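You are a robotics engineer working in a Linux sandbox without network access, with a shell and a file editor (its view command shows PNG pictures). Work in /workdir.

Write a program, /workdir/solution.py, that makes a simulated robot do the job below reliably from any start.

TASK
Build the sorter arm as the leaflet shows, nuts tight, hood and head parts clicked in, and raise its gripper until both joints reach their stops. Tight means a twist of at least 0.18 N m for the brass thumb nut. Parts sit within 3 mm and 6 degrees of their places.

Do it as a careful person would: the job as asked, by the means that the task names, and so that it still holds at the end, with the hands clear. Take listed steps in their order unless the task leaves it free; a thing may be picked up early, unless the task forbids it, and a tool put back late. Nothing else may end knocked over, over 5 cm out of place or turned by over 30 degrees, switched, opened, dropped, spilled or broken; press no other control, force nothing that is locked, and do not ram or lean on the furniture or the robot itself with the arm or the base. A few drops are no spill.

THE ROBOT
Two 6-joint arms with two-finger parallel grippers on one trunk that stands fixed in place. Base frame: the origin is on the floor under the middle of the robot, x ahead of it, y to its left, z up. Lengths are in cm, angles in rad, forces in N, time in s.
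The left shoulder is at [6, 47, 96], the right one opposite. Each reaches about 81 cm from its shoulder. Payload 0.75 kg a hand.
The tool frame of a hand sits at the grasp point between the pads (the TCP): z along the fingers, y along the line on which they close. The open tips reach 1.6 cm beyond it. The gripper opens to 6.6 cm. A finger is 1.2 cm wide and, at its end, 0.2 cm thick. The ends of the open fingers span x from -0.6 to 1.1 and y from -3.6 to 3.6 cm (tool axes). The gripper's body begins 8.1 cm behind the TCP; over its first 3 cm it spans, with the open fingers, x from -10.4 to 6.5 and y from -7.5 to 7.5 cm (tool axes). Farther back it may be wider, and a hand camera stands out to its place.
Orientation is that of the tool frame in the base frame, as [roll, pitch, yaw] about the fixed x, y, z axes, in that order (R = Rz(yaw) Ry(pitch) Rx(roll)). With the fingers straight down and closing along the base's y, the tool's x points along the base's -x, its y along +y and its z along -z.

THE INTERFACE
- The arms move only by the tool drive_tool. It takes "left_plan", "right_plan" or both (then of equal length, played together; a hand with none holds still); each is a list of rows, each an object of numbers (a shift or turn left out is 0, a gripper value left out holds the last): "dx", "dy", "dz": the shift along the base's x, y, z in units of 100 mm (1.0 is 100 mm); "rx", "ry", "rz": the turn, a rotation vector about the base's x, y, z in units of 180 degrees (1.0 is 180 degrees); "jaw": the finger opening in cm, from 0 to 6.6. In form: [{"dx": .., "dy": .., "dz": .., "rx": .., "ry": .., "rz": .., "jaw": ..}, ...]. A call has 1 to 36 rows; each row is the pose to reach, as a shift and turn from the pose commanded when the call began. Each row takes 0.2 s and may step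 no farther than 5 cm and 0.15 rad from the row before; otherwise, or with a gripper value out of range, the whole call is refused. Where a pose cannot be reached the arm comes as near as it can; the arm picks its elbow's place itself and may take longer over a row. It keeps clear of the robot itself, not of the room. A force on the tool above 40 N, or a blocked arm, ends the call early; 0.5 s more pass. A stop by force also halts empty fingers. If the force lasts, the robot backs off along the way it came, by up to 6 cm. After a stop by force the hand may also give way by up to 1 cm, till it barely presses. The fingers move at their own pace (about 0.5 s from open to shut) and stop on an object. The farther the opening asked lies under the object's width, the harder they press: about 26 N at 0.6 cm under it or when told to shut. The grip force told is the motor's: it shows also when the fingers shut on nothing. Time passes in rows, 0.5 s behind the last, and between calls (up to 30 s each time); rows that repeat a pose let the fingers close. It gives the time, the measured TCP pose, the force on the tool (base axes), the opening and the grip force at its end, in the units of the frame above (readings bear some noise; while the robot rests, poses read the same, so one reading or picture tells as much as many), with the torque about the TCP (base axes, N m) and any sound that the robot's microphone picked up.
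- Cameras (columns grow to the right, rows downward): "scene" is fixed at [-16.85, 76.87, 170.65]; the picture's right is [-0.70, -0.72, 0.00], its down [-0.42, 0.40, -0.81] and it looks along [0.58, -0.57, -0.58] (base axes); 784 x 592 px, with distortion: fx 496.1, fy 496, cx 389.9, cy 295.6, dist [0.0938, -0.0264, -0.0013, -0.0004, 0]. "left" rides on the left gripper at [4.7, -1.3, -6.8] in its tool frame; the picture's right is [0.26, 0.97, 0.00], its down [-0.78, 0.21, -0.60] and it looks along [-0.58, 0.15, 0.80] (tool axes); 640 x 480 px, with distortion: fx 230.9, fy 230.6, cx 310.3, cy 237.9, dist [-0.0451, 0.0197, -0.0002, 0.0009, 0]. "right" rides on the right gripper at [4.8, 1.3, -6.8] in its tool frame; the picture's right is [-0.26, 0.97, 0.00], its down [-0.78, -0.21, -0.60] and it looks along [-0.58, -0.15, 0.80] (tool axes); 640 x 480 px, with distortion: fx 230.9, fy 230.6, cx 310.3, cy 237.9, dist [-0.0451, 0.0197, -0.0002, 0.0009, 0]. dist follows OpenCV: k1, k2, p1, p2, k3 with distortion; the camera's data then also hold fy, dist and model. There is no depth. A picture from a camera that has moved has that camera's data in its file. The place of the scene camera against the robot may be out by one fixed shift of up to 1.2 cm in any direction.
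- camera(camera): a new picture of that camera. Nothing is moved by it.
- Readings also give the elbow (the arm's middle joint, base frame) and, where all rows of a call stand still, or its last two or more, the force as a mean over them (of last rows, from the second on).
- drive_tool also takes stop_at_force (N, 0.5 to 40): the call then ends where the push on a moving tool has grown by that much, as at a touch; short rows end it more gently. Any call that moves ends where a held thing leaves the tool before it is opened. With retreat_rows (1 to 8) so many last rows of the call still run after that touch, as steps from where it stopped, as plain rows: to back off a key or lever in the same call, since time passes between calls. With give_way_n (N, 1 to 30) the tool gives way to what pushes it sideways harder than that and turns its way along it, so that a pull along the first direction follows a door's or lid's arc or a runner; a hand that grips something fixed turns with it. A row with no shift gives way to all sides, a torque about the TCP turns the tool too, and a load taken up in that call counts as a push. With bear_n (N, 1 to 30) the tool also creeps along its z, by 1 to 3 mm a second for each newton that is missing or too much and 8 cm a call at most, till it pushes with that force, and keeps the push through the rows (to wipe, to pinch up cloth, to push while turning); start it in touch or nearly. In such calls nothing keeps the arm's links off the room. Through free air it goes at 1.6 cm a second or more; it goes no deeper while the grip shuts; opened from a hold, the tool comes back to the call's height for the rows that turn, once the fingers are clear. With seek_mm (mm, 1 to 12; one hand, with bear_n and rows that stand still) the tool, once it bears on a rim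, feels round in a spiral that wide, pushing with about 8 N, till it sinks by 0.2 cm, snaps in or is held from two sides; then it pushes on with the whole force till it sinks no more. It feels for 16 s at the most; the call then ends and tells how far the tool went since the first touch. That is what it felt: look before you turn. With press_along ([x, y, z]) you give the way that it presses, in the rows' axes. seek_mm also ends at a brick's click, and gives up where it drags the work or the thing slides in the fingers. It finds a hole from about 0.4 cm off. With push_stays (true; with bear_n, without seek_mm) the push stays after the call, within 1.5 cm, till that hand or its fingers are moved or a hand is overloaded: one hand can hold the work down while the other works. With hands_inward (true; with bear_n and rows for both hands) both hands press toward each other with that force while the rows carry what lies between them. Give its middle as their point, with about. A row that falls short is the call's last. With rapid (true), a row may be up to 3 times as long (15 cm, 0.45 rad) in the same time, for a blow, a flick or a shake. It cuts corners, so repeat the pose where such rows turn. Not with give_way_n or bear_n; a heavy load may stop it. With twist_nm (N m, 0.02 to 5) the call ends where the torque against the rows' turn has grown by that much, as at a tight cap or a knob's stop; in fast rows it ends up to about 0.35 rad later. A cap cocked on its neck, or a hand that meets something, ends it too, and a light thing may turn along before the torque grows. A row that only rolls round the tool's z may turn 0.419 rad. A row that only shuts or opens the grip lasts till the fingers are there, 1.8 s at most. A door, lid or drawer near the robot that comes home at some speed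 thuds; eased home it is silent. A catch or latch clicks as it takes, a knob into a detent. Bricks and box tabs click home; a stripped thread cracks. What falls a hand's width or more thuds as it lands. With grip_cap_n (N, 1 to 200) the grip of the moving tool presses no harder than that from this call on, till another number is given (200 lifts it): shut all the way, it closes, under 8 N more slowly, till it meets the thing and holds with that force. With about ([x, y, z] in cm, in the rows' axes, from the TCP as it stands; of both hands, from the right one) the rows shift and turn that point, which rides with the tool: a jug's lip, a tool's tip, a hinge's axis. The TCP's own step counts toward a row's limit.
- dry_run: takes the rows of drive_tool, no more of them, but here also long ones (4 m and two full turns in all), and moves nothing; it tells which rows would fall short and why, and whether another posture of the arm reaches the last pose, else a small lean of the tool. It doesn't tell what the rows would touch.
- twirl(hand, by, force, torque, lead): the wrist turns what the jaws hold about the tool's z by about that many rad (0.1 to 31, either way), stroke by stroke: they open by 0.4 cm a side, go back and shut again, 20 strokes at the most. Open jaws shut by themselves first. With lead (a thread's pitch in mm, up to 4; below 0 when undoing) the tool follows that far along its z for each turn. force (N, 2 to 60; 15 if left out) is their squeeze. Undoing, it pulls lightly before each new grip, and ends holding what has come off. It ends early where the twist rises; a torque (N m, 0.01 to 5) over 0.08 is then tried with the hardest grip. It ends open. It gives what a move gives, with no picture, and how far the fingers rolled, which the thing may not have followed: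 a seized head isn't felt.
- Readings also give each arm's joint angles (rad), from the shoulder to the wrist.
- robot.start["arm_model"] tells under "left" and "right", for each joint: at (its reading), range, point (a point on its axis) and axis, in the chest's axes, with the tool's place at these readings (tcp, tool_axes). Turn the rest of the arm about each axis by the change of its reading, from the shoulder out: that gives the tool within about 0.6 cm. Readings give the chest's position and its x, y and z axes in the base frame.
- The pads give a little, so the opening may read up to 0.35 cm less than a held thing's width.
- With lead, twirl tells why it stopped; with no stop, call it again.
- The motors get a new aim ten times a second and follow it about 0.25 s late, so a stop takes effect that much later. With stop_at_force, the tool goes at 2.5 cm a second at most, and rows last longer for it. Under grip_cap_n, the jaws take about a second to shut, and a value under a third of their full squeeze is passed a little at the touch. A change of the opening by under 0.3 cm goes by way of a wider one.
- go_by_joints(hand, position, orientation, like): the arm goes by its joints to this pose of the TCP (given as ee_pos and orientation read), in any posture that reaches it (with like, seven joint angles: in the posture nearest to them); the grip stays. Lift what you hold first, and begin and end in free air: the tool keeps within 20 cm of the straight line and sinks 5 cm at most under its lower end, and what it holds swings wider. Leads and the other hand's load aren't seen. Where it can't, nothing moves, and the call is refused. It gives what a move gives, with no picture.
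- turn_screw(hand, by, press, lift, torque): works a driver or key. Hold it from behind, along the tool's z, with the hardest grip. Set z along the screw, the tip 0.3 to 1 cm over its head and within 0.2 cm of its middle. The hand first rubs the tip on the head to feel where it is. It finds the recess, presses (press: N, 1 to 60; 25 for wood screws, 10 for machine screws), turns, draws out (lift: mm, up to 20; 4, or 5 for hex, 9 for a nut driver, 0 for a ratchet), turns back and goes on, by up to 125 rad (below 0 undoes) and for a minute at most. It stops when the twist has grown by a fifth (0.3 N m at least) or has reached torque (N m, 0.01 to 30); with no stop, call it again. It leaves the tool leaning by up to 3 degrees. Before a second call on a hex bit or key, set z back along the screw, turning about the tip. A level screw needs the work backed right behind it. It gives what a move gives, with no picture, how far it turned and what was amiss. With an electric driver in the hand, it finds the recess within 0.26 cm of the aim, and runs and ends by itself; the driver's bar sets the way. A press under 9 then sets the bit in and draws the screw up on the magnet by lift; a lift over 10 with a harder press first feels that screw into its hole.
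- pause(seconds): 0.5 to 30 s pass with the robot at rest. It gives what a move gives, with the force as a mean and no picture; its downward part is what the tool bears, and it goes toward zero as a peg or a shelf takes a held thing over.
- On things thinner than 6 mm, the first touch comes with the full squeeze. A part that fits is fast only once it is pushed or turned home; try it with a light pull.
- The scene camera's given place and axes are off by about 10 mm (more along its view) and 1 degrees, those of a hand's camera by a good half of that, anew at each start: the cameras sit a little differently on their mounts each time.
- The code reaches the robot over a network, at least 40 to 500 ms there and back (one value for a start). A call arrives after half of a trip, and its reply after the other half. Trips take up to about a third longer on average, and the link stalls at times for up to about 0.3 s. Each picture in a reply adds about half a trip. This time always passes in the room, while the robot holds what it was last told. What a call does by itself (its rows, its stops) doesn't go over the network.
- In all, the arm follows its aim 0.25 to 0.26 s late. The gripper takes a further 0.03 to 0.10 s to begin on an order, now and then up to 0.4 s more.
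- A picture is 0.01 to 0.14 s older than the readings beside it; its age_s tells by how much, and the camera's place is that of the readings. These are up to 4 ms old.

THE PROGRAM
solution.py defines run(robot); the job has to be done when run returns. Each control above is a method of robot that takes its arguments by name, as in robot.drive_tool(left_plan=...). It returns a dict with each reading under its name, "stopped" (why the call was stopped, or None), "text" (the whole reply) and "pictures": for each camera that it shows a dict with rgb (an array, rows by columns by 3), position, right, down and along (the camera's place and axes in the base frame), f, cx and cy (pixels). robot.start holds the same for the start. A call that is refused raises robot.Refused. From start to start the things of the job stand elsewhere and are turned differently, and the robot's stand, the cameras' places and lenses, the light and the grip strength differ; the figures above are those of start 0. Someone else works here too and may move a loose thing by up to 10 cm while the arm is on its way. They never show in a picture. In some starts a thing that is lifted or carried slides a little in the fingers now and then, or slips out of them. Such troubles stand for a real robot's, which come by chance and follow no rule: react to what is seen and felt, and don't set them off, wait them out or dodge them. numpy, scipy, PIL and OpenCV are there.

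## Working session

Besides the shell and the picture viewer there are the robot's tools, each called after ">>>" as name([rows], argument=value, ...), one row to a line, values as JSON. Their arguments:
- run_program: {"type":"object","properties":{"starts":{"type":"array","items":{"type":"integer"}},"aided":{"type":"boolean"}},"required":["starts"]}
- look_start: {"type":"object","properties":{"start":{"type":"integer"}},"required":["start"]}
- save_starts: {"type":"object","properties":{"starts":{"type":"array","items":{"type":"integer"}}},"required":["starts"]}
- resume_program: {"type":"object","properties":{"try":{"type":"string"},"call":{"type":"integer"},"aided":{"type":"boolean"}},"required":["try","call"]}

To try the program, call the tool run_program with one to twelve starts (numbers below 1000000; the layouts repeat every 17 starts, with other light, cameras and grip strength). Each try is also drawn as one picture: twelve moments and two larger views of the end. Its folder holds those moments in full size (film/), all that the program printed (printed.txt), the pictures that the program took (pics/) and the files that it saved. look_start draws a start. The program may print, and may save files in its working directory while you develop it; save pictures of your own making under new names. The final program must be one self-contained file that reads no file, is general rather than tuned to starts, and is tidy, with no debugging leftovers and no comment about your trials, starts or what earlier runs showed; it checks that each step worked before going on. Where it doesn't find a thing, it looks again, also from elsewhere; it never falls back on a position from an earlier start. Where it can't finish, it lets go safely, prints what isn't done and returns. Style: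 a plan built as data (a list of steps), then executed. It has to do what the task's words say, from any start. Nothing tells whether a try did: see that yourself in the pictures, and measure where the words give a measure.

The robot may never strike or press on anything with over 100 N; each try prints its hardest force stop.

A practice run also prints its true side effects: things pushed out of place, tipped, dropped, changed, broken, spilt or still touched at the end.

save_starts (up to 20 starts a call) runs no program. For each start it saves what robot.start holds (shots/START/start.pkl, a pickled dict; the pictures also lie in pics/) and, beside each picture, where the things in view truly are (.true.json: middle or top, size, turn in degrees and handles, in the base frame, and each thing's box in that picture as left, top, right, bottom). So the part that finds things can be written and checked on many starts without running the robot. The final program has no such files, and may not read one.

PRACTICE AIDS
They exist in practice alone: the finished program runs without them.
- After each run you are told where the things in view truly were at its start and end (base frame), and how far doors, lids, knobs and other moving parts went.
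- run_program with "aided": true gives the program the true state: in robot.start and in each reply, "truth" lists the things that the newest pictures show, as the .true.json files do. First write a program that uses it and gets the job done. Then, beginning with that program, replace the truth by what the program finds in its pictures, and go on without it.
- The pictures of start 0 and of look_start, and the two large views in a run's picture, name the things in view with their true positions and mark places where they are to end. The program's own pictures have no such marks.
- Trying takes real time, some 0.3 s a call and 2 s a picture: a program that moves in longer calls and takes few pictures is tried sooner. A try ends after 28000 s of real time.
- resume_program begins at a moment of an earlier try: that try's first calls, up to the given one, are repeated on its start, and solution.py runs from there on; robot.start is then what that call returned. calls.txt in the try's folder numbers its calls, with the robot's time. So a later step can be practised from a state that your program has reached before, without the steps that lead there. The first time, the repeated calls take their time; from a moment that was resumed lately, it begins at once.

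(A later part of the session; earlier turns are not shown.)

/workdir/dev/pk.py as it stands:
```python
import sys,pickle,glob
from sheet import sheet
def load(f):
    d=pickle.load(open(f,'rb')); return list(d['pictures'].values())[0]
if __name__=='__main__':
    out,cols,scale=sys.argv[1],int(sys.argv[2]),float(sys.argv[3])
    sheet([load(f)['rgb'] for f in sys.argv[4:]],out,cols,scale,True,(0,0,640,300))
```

View /workdir/start0/pics/000_scene.png

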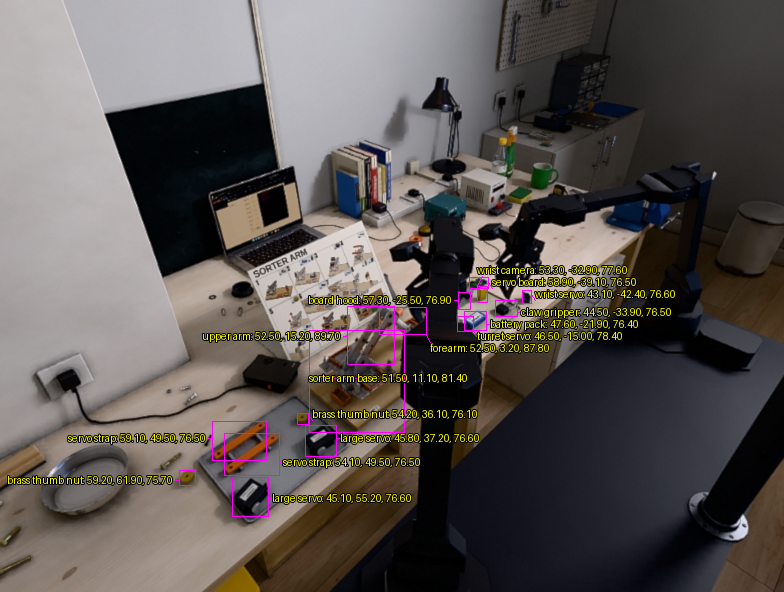

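```bash
cd /workdir && ls -t v | head -60; ls runs runs/005_start16 runs/006_start16; cat dev/sheet.py dev/plot.py dev/geo.py dev/e3.py dev/e5.py; cat shots/16/pics/*scene*.true.json | head -c 5000
```

```text
a.png
b.png
c.png
sc1.png
sc0.png
runs:
002_start1
003_start0
004_start16
005_start16
006_start16
007_start16
007_start4

runs/005_start16:
b00.pkl
b01.pkl
b02.pkl
b03.pkl
b04.pkl
b05.pkl
b06.pkl
b07.pkl
b08.pkl
b09.pkl
b10.pkl
b11.pkl
b12.pkl
b13.pkl
b14.pkl
b15.pkl
b16.pkl
b17.pkl
b18.pkl
b19.pkl
b20.pkl
calls.txt
film
film.png
pics
printed.txt
solution.py

runs/006_start16:
battery_-70_10.pkl
battery_0_-10.pkl
battery_0_25.pkl
battery_140_20.pkl
battery_70_25.pkl
board_-70_10.pkl
board_0_-10.pkl
board_0_25.pkl
board_140_20.pkl
board_70_25.pkl
calls.txt
cam_-70_10.pkl
cam_0_-10.pkl
cam_0_25.pkl
cam_140_20.pkl
cam_70_25.pkl
claw_-70_10.pkl
claw_0_-10.pkl
claw_0_25.pkl
claw_140_20.pkl
claw_70_25.pkl
film
film.png
hood_-70_10.pkl
hood_0_-10.pkl
hood_0_25.pkl
hood_140_20.pkl
hood_70_25.pkl
nut_-140_20.pkl
nut_-70_25.pkl
nut_0_-10.pkl
nut_0_25.pkl
nut_70_15.pkl
pics
printed.txt
servoA_-140_20.pkl
servoA_-70_25.pkl
servoA_0_-10.pkl
servoA_0_25.pkl
servoA_70_15.pkl
solution.py
strap_-140_20.pkl
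strap_-70_25.pkl
strap_0_-10.pkl
strap_0_25.pkl
strap_70_15.pkl
turret_-70_10.pkl
turret_0_-10.pkl
turret_0_25.pkl
turret_140_20.pkl
turret_70_25.pkl
wservo_-70_10.pkl
wservo_0_-10.pkl
wservo_0_25.pkl
wservo_140_20.pkl
wservo_70_25.pkl
import sys
from PIL import Image, ImageDraw
def sheet(files,out,cols=2,scale=1.5,rot=True,crop=None):
    ims=[]
    for f in files:
        i=Image.open(f).convert('RGB') if isinstance(f,str) else Image.fromarray(f)
        if crop: i=i.crop(crop)
        if rot: i=i.rotate(180)
        i=i.resize((int(i.width*scale),int(i.height*scale)),Image.LANCZOS)
        if isinstance(f,str): ImageDraw.Draw(i).text((3,3),f.split('/')[-1],fill=(255,255,0))
        ims.append(i)
    w=max(i.width for i in ims);h=max(i.height for i in ims)
    W=Image.new('RGB',(w*cols,h*((len(ims)+cols-1)//cols)))
    for j,i in enumerate(ims): W.paste(i,((j%cols)*w,(j//cols)*h))
    W.save(out)
if __name__=='__main__':
    sheet(sys.argv[4:],sys.argv[1],int(sys.argv[2]),float(sys.argv[3]))
import numpy as np, cv2
COL=[(200,0,0),(0,140,0),(0,0,220),(200,0,200),(0,160,200),(100,100,100),(0,0,0)]
def panel(series,title='',w=620,h=260,x=None,dots=True,lines=True):
    im=np.full((h,w,3),255,np.uint8)
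    ys=np.concatenate([np.asarray(s,float).ravel() for s in series]); lo,hi=np.nanmin(ys),np.nanmax(ys); hi+=1e-9
    xs=[np.arange(len(s)) if x is None else np.asarray(x[i] if isinstance(x,list) else x,float) for i,s in enumerate(series)]
    x0=min(a.min() for a in xs); x1=max(a.max() for a in xs)+1e-9
    f=lambda a,b:(int(45+(a-x0)/(x1-x0)*(w-55)),int(h-20-(b-lo)/(hi-lo)*(h-40)))
    st=10**np.floor(np.log10((hi-lo)/2)); st*=2 if (hi-lo)/st>10 else 1
    for v in np.arange(np.ceil(lo/st)*st,hi,st):
        cv2.line(im,f(x0,v),f(x1,v),(150,150,150) if abs(v)<1e-9 else (225,225,225)); cv2.putText(im,f'{v:.3g}',(2,f(x0,v)[1]+4),0,0.38,(0,0,0))
    cv2.putText(im,f'{x0:.3g}',(45,h-4),0,0.38,(0,0,0));cv2.putText(im,f'{x1:.3g}',(w-45,h-4),0,0.38,(0,0,0))
    for k,(a,s) in enumerate(zip(xs,series)):
        p=[f(u,v) for u,v in zip(a,s) if np.isfinite(v)]
        if lines: cv2.polylines(im,[np.array(p)],False,COL[k%7],1,cv2.LINE_AA)
        if dots:
            for q in p: cv2.circle(im,q,2,COL[k%7],-1)
    cv2.putText(im,title,(50,13),0,0.45,(0,0,0))
    return im
def grid(ims,out,cols=3):
    h=max(i.shape[0] for i in ims);w=max(i.shape[1] for i in ims)
    W=np.zeros((h*((len(ims)+cols-1)//cols),w*cols,3),np.uint8)
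    for j,i in enumerate(ims): W[j//cols*h:j//cols*h+i.shape[0],j%cols*w:j%cols*w+i.shape[1]]=i
    cv2.imwrite(out,W[:,:,::-1])
import numpy as np, json, cv2, pickle
class Cam:
    def __init__(s,d):
        if isinstance(d,str):
            f=d; d=json.load(open(f[:-4]+'.json')); s.rgb=cv2.imread(f)[:,:,::-1].copy()
        else: s.rgb=d['rgb']
        s.p=np.array(d['position'],float); R=np.array([d['right'],d['down'],d['along']],float).T
        u,_,vt=np.linalg.svd(R); s.R=u@vt
        s.K=np.array([[d['f'],0,d['cx']],[0,d['fy'],d['cy']],[0,0,1]]); s.dist=np.array(d['dist'],float)
    def ray(s,uv):
        n=cv2.undistortPoints(np.array(uv,float).reshape(-1,1,2),s.K,s.dist).reshape(-1,2)
        r=np.c_[n,np.ones(len(n))]@s.R.T
        return r/np.linalg.norm(r,axis=1,keepdims=True)
    def proj(s,P):
        q=(np.array(P,float).reshape(-1,3)-s.p)@s.R
        x=q[:,0]/q[:,2];y=q[:,1]/q[:,2];r2=x*x+y*y;k=s.dist
        r2=np.minimum(r2,6)
        g=1+k[0]*r2+k[1]*r2*r2
        xd=x*g+2*k[2]*x*y+k[3]*(r2+2*x*x);yd=y*g+k[2]*(r2+2*y*y)+2*k[3]*x*y
        return np.c_[xd*s.K[0,0]+s.K[0,2],yd*s.K[1,1]+s.K[1,2]]
    def onz(s,uv,z):
        r=s.ray(uv); return s.p+r*((z-s.p[2])/r[:,2])[:,None]
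def tri(obs):
    A=np.zeros((3,3));b=np.zeros(3)
    for c,uv in obs:
        r=c.ray(uv)[0];M=np.eye(3)-np.outer(r,r);A+=M;b+=M@c.p
    return np.linalg.solve(A,b)
def run(robot):
    L=H(robot,'left');R=H(robot,'right')
    B=np.array([36.5,6.1,75])
    R.go([30,-35,108],DOWN)
    n=0
    def v(h,T,dist,yaw,pit,off=12):
        nonlocal n
        p,Rm=viewpose(h.side,B+T,dist,yaw,pit,off)
        goto(h,p,Rm,hold=1); h.snap(f'b{n:02d}'); n+=1
    v(L,[0,0,5],32,0,0,5)
    v(L,[1,9,7],24,0,0,5)
    v(L,[1,9,7],24,-45,10)
    v(L,[1,9,7],22,-90,10)
    v(L,[1,12,5],18,-90,25)
    v(L,[-4,11,6],17,-45,25)
    v(L,[-4,9,6],17,0,25)
    v(L,[-4,9,6],17,0,0)
    v(L,[-4,9,6],17,0,45)
    goto(L,B+[-8,9,30],DOWN)
    v(L,[6,9,7],22,-90,-5)
    v(L,[6,9,7],22,-130,15)
    goto(L,[30,40,108],DOWN)
    v(R,[0,-8,5],28,0,0,5)
    v(R,[1,-12,11],15,0,0,5)
    v(R,[1,-12,11],14,0,25)
    v(R,[1,-12,11],14,45,25)
    v(R,[1,-12,11],14,90,20)
    v(R,[1,-12,11],14,90,0)
    goto(R,B+[-8,-9,25],DOWN)
    v(R,[-6,-6,2],17,0,0)
    v(R,[-6,-2,2],14,0,20)
    v(R,[-6,-10,2],14,0,20)
    v(R,[-2,-8,8],17,0,55)
    goto(R,[30,-35,108],DOWN)
def run(robot):
    robot=Logged(robot)
    L=X(robot,'left');R=X(robot,'right')
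    rng=np.random.default_rng(0)
    L.sync(pose([35,35,100],DOWN)); print(L.last['text'])
    R.sync(pose([35,-35,100],DOWN))
    rec=[]
    def both(ql,qr,n=1,hold=0,tag=''):
        pl=L.path(L.ch.forward(ql),n=n); pr=R.path(R.ch.forward(qr),n=n)
        m=max(len(pl),len(pr))+hold
        pl+= [pl[-1]]*(m-len(pl)); pr+=[pr[-1]]*(m-len(pr))
        r=robot.drive_tool(left_plan=L.rows(pl),right_plan=R.rows(pr))
        rec.append((tag,ql.copy(),qr.copy(),r))
    ql=L.ch.inverse(pose([40,40,92],DOWN)); qr=R.ch.inverse(pose([48,-12,100],DOWN))
    both(ql,qr)
    # slow staircase up and down in all joints
    for sg,k in((1,14),(-1,24),(1,14)):
        for i in range(k):
            d=sg*0.004*np.array([1,1,-1,1,1,1]); ql=ql+d; qr=qr+d; both(ql,qr,tag='stair')
    for i in range(3): both(ql,qr,hold=10,tag='wait')
    q0l,q0r=ql,qr
    for i in range(40):
        d=rng.normal(size=6)*rng.choice([0.01,0.03]); both(q0l+d,q0r+d,n=int(rng.choice([1,4])),tag='rand')
    _pk.dump(rec,open('rec.pkl','wb'))
    # fingers
    L.go(pose([50,45,84],DOWN)); R.go(pose([46,-55,86],DOWN))
    for j in (6.6,5,3.5,2,0.0):
        robot.tag=f'jaw{j}'
        L.go(jaw=j,hold=3); L.snap(); R.go(jaw=j,hold=3); R.snap()
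    L.go(jaw=3.0,hold=2); R.go(jaw=6.6,hold=2)
    L.go(pose([35,35,104],DOWN)); R.go(pose([30,-35,104],DOWN))
    robot.tag='cross'
    for yaw in (0,-90,90):
        L.go(pose([26,6,106],rot_z(yaw*DEG)@DOWN))
        R.go(pose([26,-9,111],rot_z(90*DEG)@rot_y(-65*DEG)@DOWN),hold=1); R.snap()
        R.go(pose([26,-20,111],rot_z(90*DEG)@rot_y(-65*DEG)@DOWN),hold=1); R.snap()
{"time_s": 0.0, "things": [{"name": "sorter arm base", "centre": [36.5, 6.1, 81.4], "size": [36.5, 18.0, 12.8], "yaw": -90.0, "tilt": 0, "foot_top_z": [75.0, 87.8], "box": [238, 341, 386, 422]}, {"name": "large servo", "centre": [39.4, 32.8, 76.6], "size": [6.6, 5.2, 2.5], "yaw": -12.0, "tilt": 0, "foot_top_z": [75.4, 77.9], "box": [198, 389, 222, 413]}, {"name": "servo strap", "centre": [39.1, 44.5, 76.5], "size": [12.4, 1.8, 0.6], "yaw": -90.0, "tilt": 0, "foot_top_z": [76.2, 76.8], "box": [151, 406, 189, 422]}, {"name": "large servo", "centre": [30.9, 35.5, 76.6], "size": [6.6, 5.2, 2.5], "yaw": 90.0, "tilt": 0, "foot_top_z": [75.4, 77.9], "box": [190, 411, 221, 437]}, {"name": "servo strap", "centre": [44.1, 44.5, 76.5], "size": [12.4, 1.8, 0.6], "yaw": -90.0, "tilt": 0, "foot_top_z": [76.2, 76.8], "box": [150, 395, 186, 411]}, {"name": "turret servo", "centre": [31.6, -18.6, 78.4], "size": [2.2, 5.4, 6.0], "yaw": -113.0, "tilt": 0, "foot_top_z": [75.4, 81.4], "box": [395, 343, 404, 368]}, {"name": "servo board", "centre": [43.8, -18.6, 76.9], "size": [6.0, 3.6, 1.6], "yaw": 0.0, "tilt": 5, "foot_top_z": [76.0, 77.9], "box": [373, 332, 391, 348]}, {"name": "battery pack", "centre": [29.9, -28.5, 76.4], "size": [7.0, 3.4, 2.0], "yaw": -90.0, "tilt": 0, "foot_top_z": [75.4, 77.4], "box": [420, 350, 429, 364]}, {"name": "brass thumb nut", "centre": [30.0, 56.2, 75.7], "size": [2.6, 2.6, 1.4], "yaw":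 150.0, "tilt": 0, "foot_top_z": [75.0, 76.4], "box": [103, 455, 116, 467]}, {"name": "brass thumb nut", "centre": [23.5, 44.2, 75.7], "size": [2.6, 2.6, 1.4], "yaw": 134.0, "tilt": 0, "foot_top_z": [75.0, 76.4]}, {"name": "board hood", "centre": [38.4, -31.7, 76.9], "size": [7.2, 4.8, 3.0], "yaw": 52.0, "tilt": 0, "foot_top_z": [75.4, 78.4], "box": [415, 327, 429, 345]}, {"name": "wrist servo", "centre": [24.8, -15.9, 76.6], "size": [1.5, 3.6, 3.2], "yaw": -25.0, "tilt": 0, "foot_top_z": [75.0, 78.2], "box": [396, 371, 408, 377]}, {"name": "wrist camera", "centre": [39.5, -50.4, 77.2], "size": [1.9, 2.6, 4.4], "yaw": 111.0, "tilt": 0, "foot_top_z": [75.0, 79.4], "box": [472, 310, 482, 326]}, {"name": "claw gripper", "centre": [29.7, -42.4, 76.5], "size": [7.1, 4.2, 2.2], "yaw": -108.0, "tilt": 0, "foot_top_z": [75.4, 77.6], "box": [463, 336, 486, 349]}, {"name": "upper arm", "centre": [37.5, 10.2, 89.7], "moves": "turns", "axis": [-1.0, 0.0, 0.0], "pivot": [37.5, 14.8, 85.8], "now": -0.0, "shut_open": [0.0, 30.0], "box": [268, 313, 316, 358]}, {"name": "forearm", "centre": [37.5, -1.8, 87.8], "moves": "turns", "axis": [-1.0, 0.0, 0.0], "pivot": [37.5, 4.8, 94.2], "now": -0.0, "shut_open": [0.0, 25.0], "box": [304, 314, 373, 348]}]}
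```

```bash
cd /workdir && python dev/pk.py v/a.png 2 1.5 runs/005_start16/b0{0,1,2,3,4,5,6,7}.pkl 2>&1 | tail -3; python dev/pk.py v/b.png 2 1.5 runs/005_start16/b{12,13,14,15,16,17,18,20}.pkl; cat dev/leaf.py; ls pics
```

```text
from geo import *
import glob
from sheet import sheet
up=np.array([0.535,0,0.845])
fs=sorted(glob.glob('../runs/004_start16/l_*.pkl'))
out=[]
for v in (21.5,13,4.5):
  for y in (18.5,9,-0.5,-10):
    d=pickle.load(open(f'../runs/004_start16/l_{v}_{y}.pkl','rb'))
    c=Cam(list(d['pictures'].values())[0])
    a,b=np.meshgrid(np.linspace(8,-8,640),np.linspace(6,-6,480))
    P=np.array([56,y,75.])+up*(v+b.reshape(-1,1))+np.array([0,1,0])*a.reshape(-1,1)
    uv=c.proj(P).reshape(480,640,2).astype('f4')
    out.append(cv2.remap(c.rgb,uv[...,0],uv[...,1],cv2.INTER_CUBIC))
sheet(out[:4],'../v/a.png',2,1.5,False)
sheet(out[4:8],'../v/b.png',2,1.5,False)
sheet(out[8:],'../v/c.png',2,1.5,False)
```

View /workdir/v/a.png

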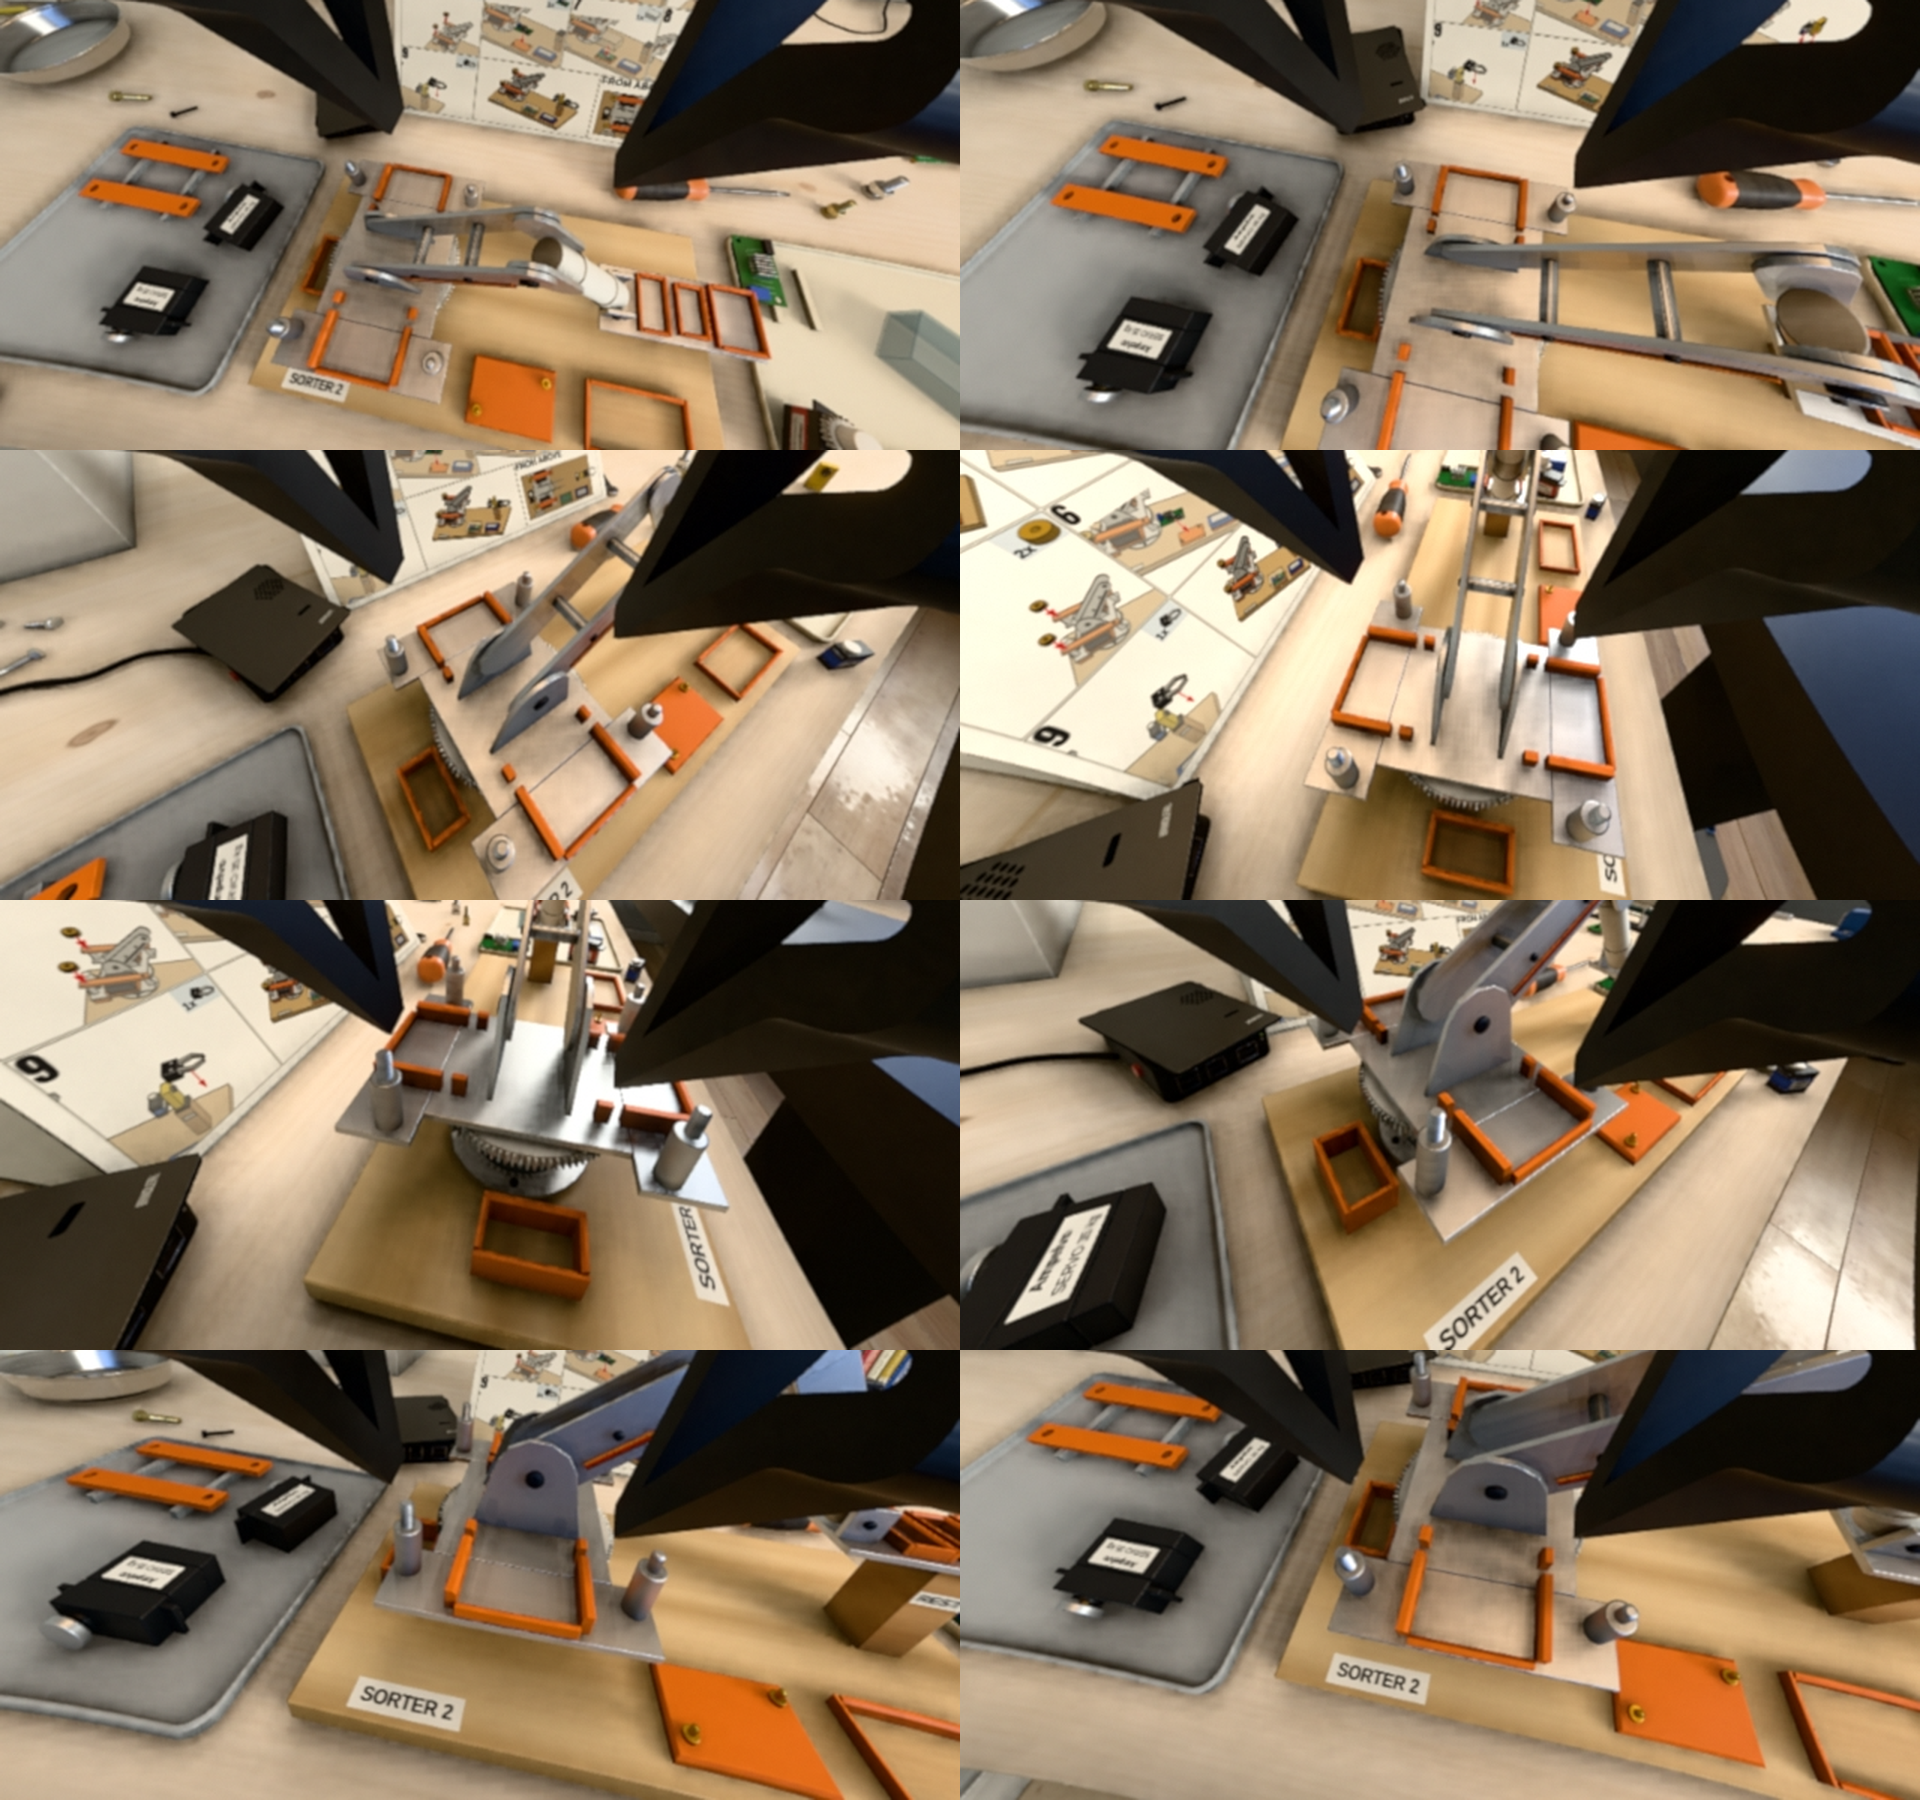

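View /workdir/v/b.png

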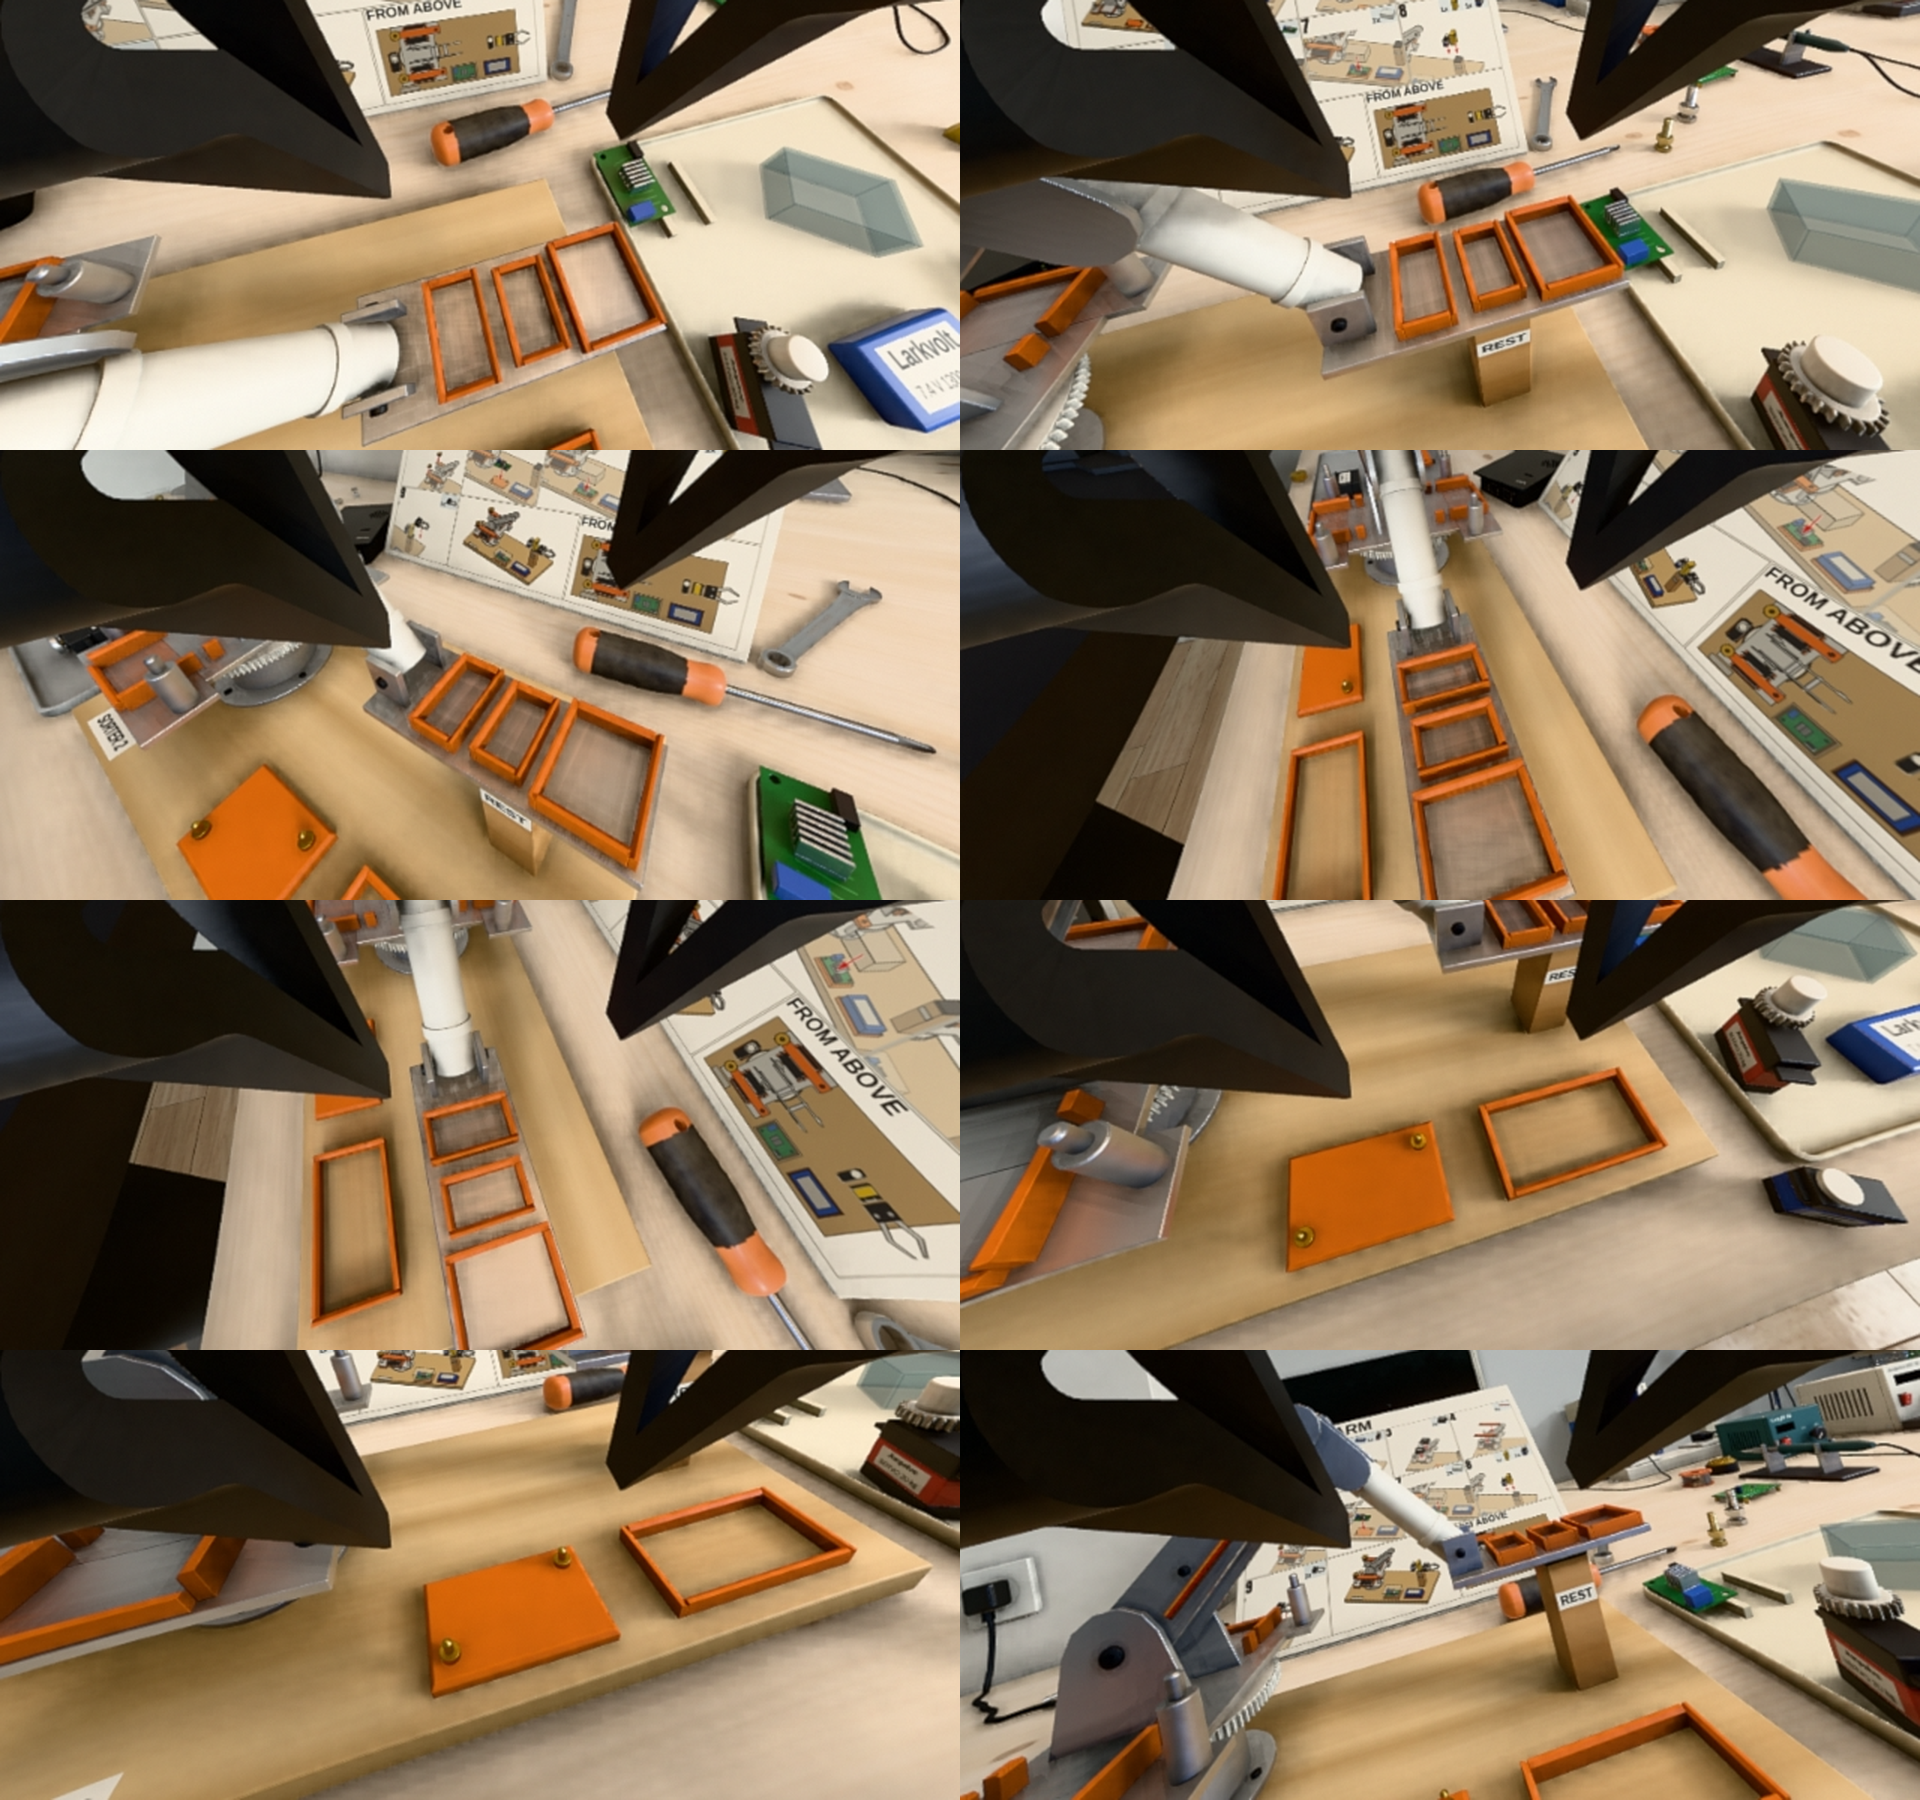

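```bash
cd /workdir && cat dev/crops.py dev/e4.py; cat dev/xlib.py | tail -25; python - <<'E'
import pickle
d=pickle.load(open('/workdir/runs/006_start16/claw_0_25.pkl','rb')); print(d.keys()); print({k:(v if k!='rgb' else 0) for k,v in d['pictures']['right'].items()}); print(d.get('truth'))
c=pickle.load(open('/workdir/dev/cams005.pkl','rb')); print(type(c)); print(c[0] if isinstance(c,list) else list(c.items())[0])
E
```

```text
from geo import *
from pk import load
from sheet import sheet
import sys
P={'servoA':[30.9,35.5,76.6],'strap':[39.1,44.5,76.5],'nut':[23.5,44.2,75.7],'turret':[31.6,-18.6,78.4],'board':[43.8,-18.6,76.9],'battery':[29.9,-28.5,76.4],'hood':[38.4,-31.7,76.9],'claw':[29.7,-42.4,76.5],'cam':[39.5,-50.4,77.2],'wservo':[24.8,-15.9,76.6]}
import glob
def rect(c,T,half,n=380):
    a=np.array(T)-c.p;d=np.linalg.norm(a);a/=d
    r=np.cross(a,[0,0,1]) if abs(a[2])<0.97 else -c.R[:,0]+a*(a@c.R[:,0]);r/=np.linalg.norm(r);dn=np.cross(a,r)
    u,v=np.meshgrid(np.linspace(-half,half,n),np.linspace(-half,half,n))
    uv=c.proj(np.array(T)+u.reshape(-1,1)*r+v.reshape(-1,1)*dn).reshape(n,n,2).astype('f4')
    return cv2.remap(c.rgb,uv[...,0],uv[...,1],cv2.INTER_CUBIC)
for out,names in(('a',['servoA','strap','nut','turret','board']),('b',['battery','hood','claw','cam','wservo'])):
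    ims=[]
    for n in names:
        for f in sorted(glob.glob(f'../runs/006_start16/{n}_*.pkl')):
            ims.append(rect(Cam(load(f)),P[n],{'strap':7,'nut':2.5,'cam':3.5,'wservo':3.5}.get(n,4.8)))
    sheet(ims,f'../v/{out}.png',5,1,False)
def run(robot):
    L=H(robot,'left');R=H(robot,'right')
    n=0
    def v(h,name,T,dist,yaw,pit,off=17):
        p,Rm=viewpose(h.side,T,dist,yaw,pit,off)
        p[2]=max(p[2],84.2)
        goto(h,p,Rm,hold=1,quiet=True); h.snap(f'{name}_{yaw}_{pit}')
    goto(R,[30,-35,100],DOWN); goto(L,[30,40,100],DOWN)
    for name,T in (('servoA',[30.9,35.5,76.6]),('strap',[39.1,44.5,76.5]),('nut',[23.5,44.2,75.7])):
        for yaw,pit in((0,-10),(0,25),(-70,25),(-140,20),(70,15)):
            v(L,name,T,14,yaw,pit)
    goto(L,[30,40,100],DOWN)
    for name,T in (('turret',[31.6,-18.6,79.4]),('board',[43.8,-18.6,76.9]),('battery',[29.9,-28.5,76.4]),('hood',[38.4,-31.7,76.9]),('claw',[29.7,-42.4,76.5]),('cam',[39.5,-50.4,77.2]),('wservo',[24.8,-15.9,76.6])):
        for yaw,pit in((0,-10),(0,25),(70,25),(140,20),(-70,10)):
            v(R,name,T,14,yaw,pit)
    goto(R,[30,-35,108],DOWN)
        if not quiet or s.last['stopped']: s.show()
        if s.last['stopped']: s.p,s.R=s.read()
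        return s.last
    def show(s):
        q,Q=s.read();L=s.last;k=s.side
        print(k,'t',L['t'],'cmd',s.p.round(2),'err',(q-s.p).round(2),np.degrees(Rot.from_matrix(Q@s.R.T).as_rotvec()).round(1),'F',L[k+'_wrist_force'],'T',L[k+'_torque'],'gap',L[k+'_finger_gap'],L[k+'_gripper_force'],'stop',L['stopped'],'pics',list(L.get('pictures',{})))
    def snap(s,name,cam=None):
        r=s.r.camera(camera=cam or s.side)
        d=slim(r); d['state']=slim({k:v for k,v in s.last.items() if k!='pictures'})
        pickle.dump(d,open(name+'.pkl','wb'))
        return r
CAM={'left':(np.array([4.7,-1.3,-6.8]),np.array([[0.26,0.97,0],[-0.78,0.21,-0.6],[-0.58,0.15,0.8]]).T),
     'right':(np.array([4.8,1.3,-6.8]),np.array([[-0.26,0.97,0],[-0.78,-0.21,-0.6],[-0.58,-0.15,0.8]]).T)}
def truth(robot,r=None):
    return (r or robot.start).get('truth')
def viewpose(side,T,dist,yaw,pit,off=12):
    Rm=rz(D(yaw))@ry(-D(pit))@DOWN
    look=rz(D(yaw))@ry(-D(pit+off))@np.array([0,0,-1.])
    return np.array(T)-look*dist-Rm@CAM[side][0],Rm
def goto(h,p,R=None,**kw):
    """re-sync the commanded pose with the reading, then go"""
    q,Q=h.read()
    if np.linalg.norm(q-h.p)>2.5: h.p=q
    if np.linalg.norm(Rot.from_matrix(Q@h.R.T).as_rotvec())>0.06: h.R=Q
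    return h.go(p,R,**kw)
dict_keys(['stopped', 'taken', 'pictures', 'state'])
{'position': array([ 45.97, -31.03,  89.33]), 'right': array([ 0.0193, -0.9994,  0.0271]), 'down': array([-0.6004,  0.0101,  0.7997]), 'along': array([-0.7995, -0.0316, -0.5998]), 'f': 230.9, 'cx': 310.3, 'cy': 237.9, 'fy': 230.6, 'dist': array([-0.0451,  0.0197, -0.0002,  0.0009,  0.    ]), 'model': 'radial', 'age_s': 0.048, 'rgb': 0}
None
<class 'list'>
[[-9.83645052e-01 -1.57601157e-01 -8.72025633e-02 -6.03922837e-01]
 [-1.78491371e-01  7.87993128e-01  5.89243295e-01 -3.10458539e+00]
 [-2.41504042e-02  5.95171157e-01 -8.03235988e-01  3.73133546e+01]
 [ 0.00000000e+00  0.00000000e+00  0.00000000e+00  1.00000000e+00]]
```

```bash
cd /workdir/dev && python crops.py
```

```text
(no output)
```

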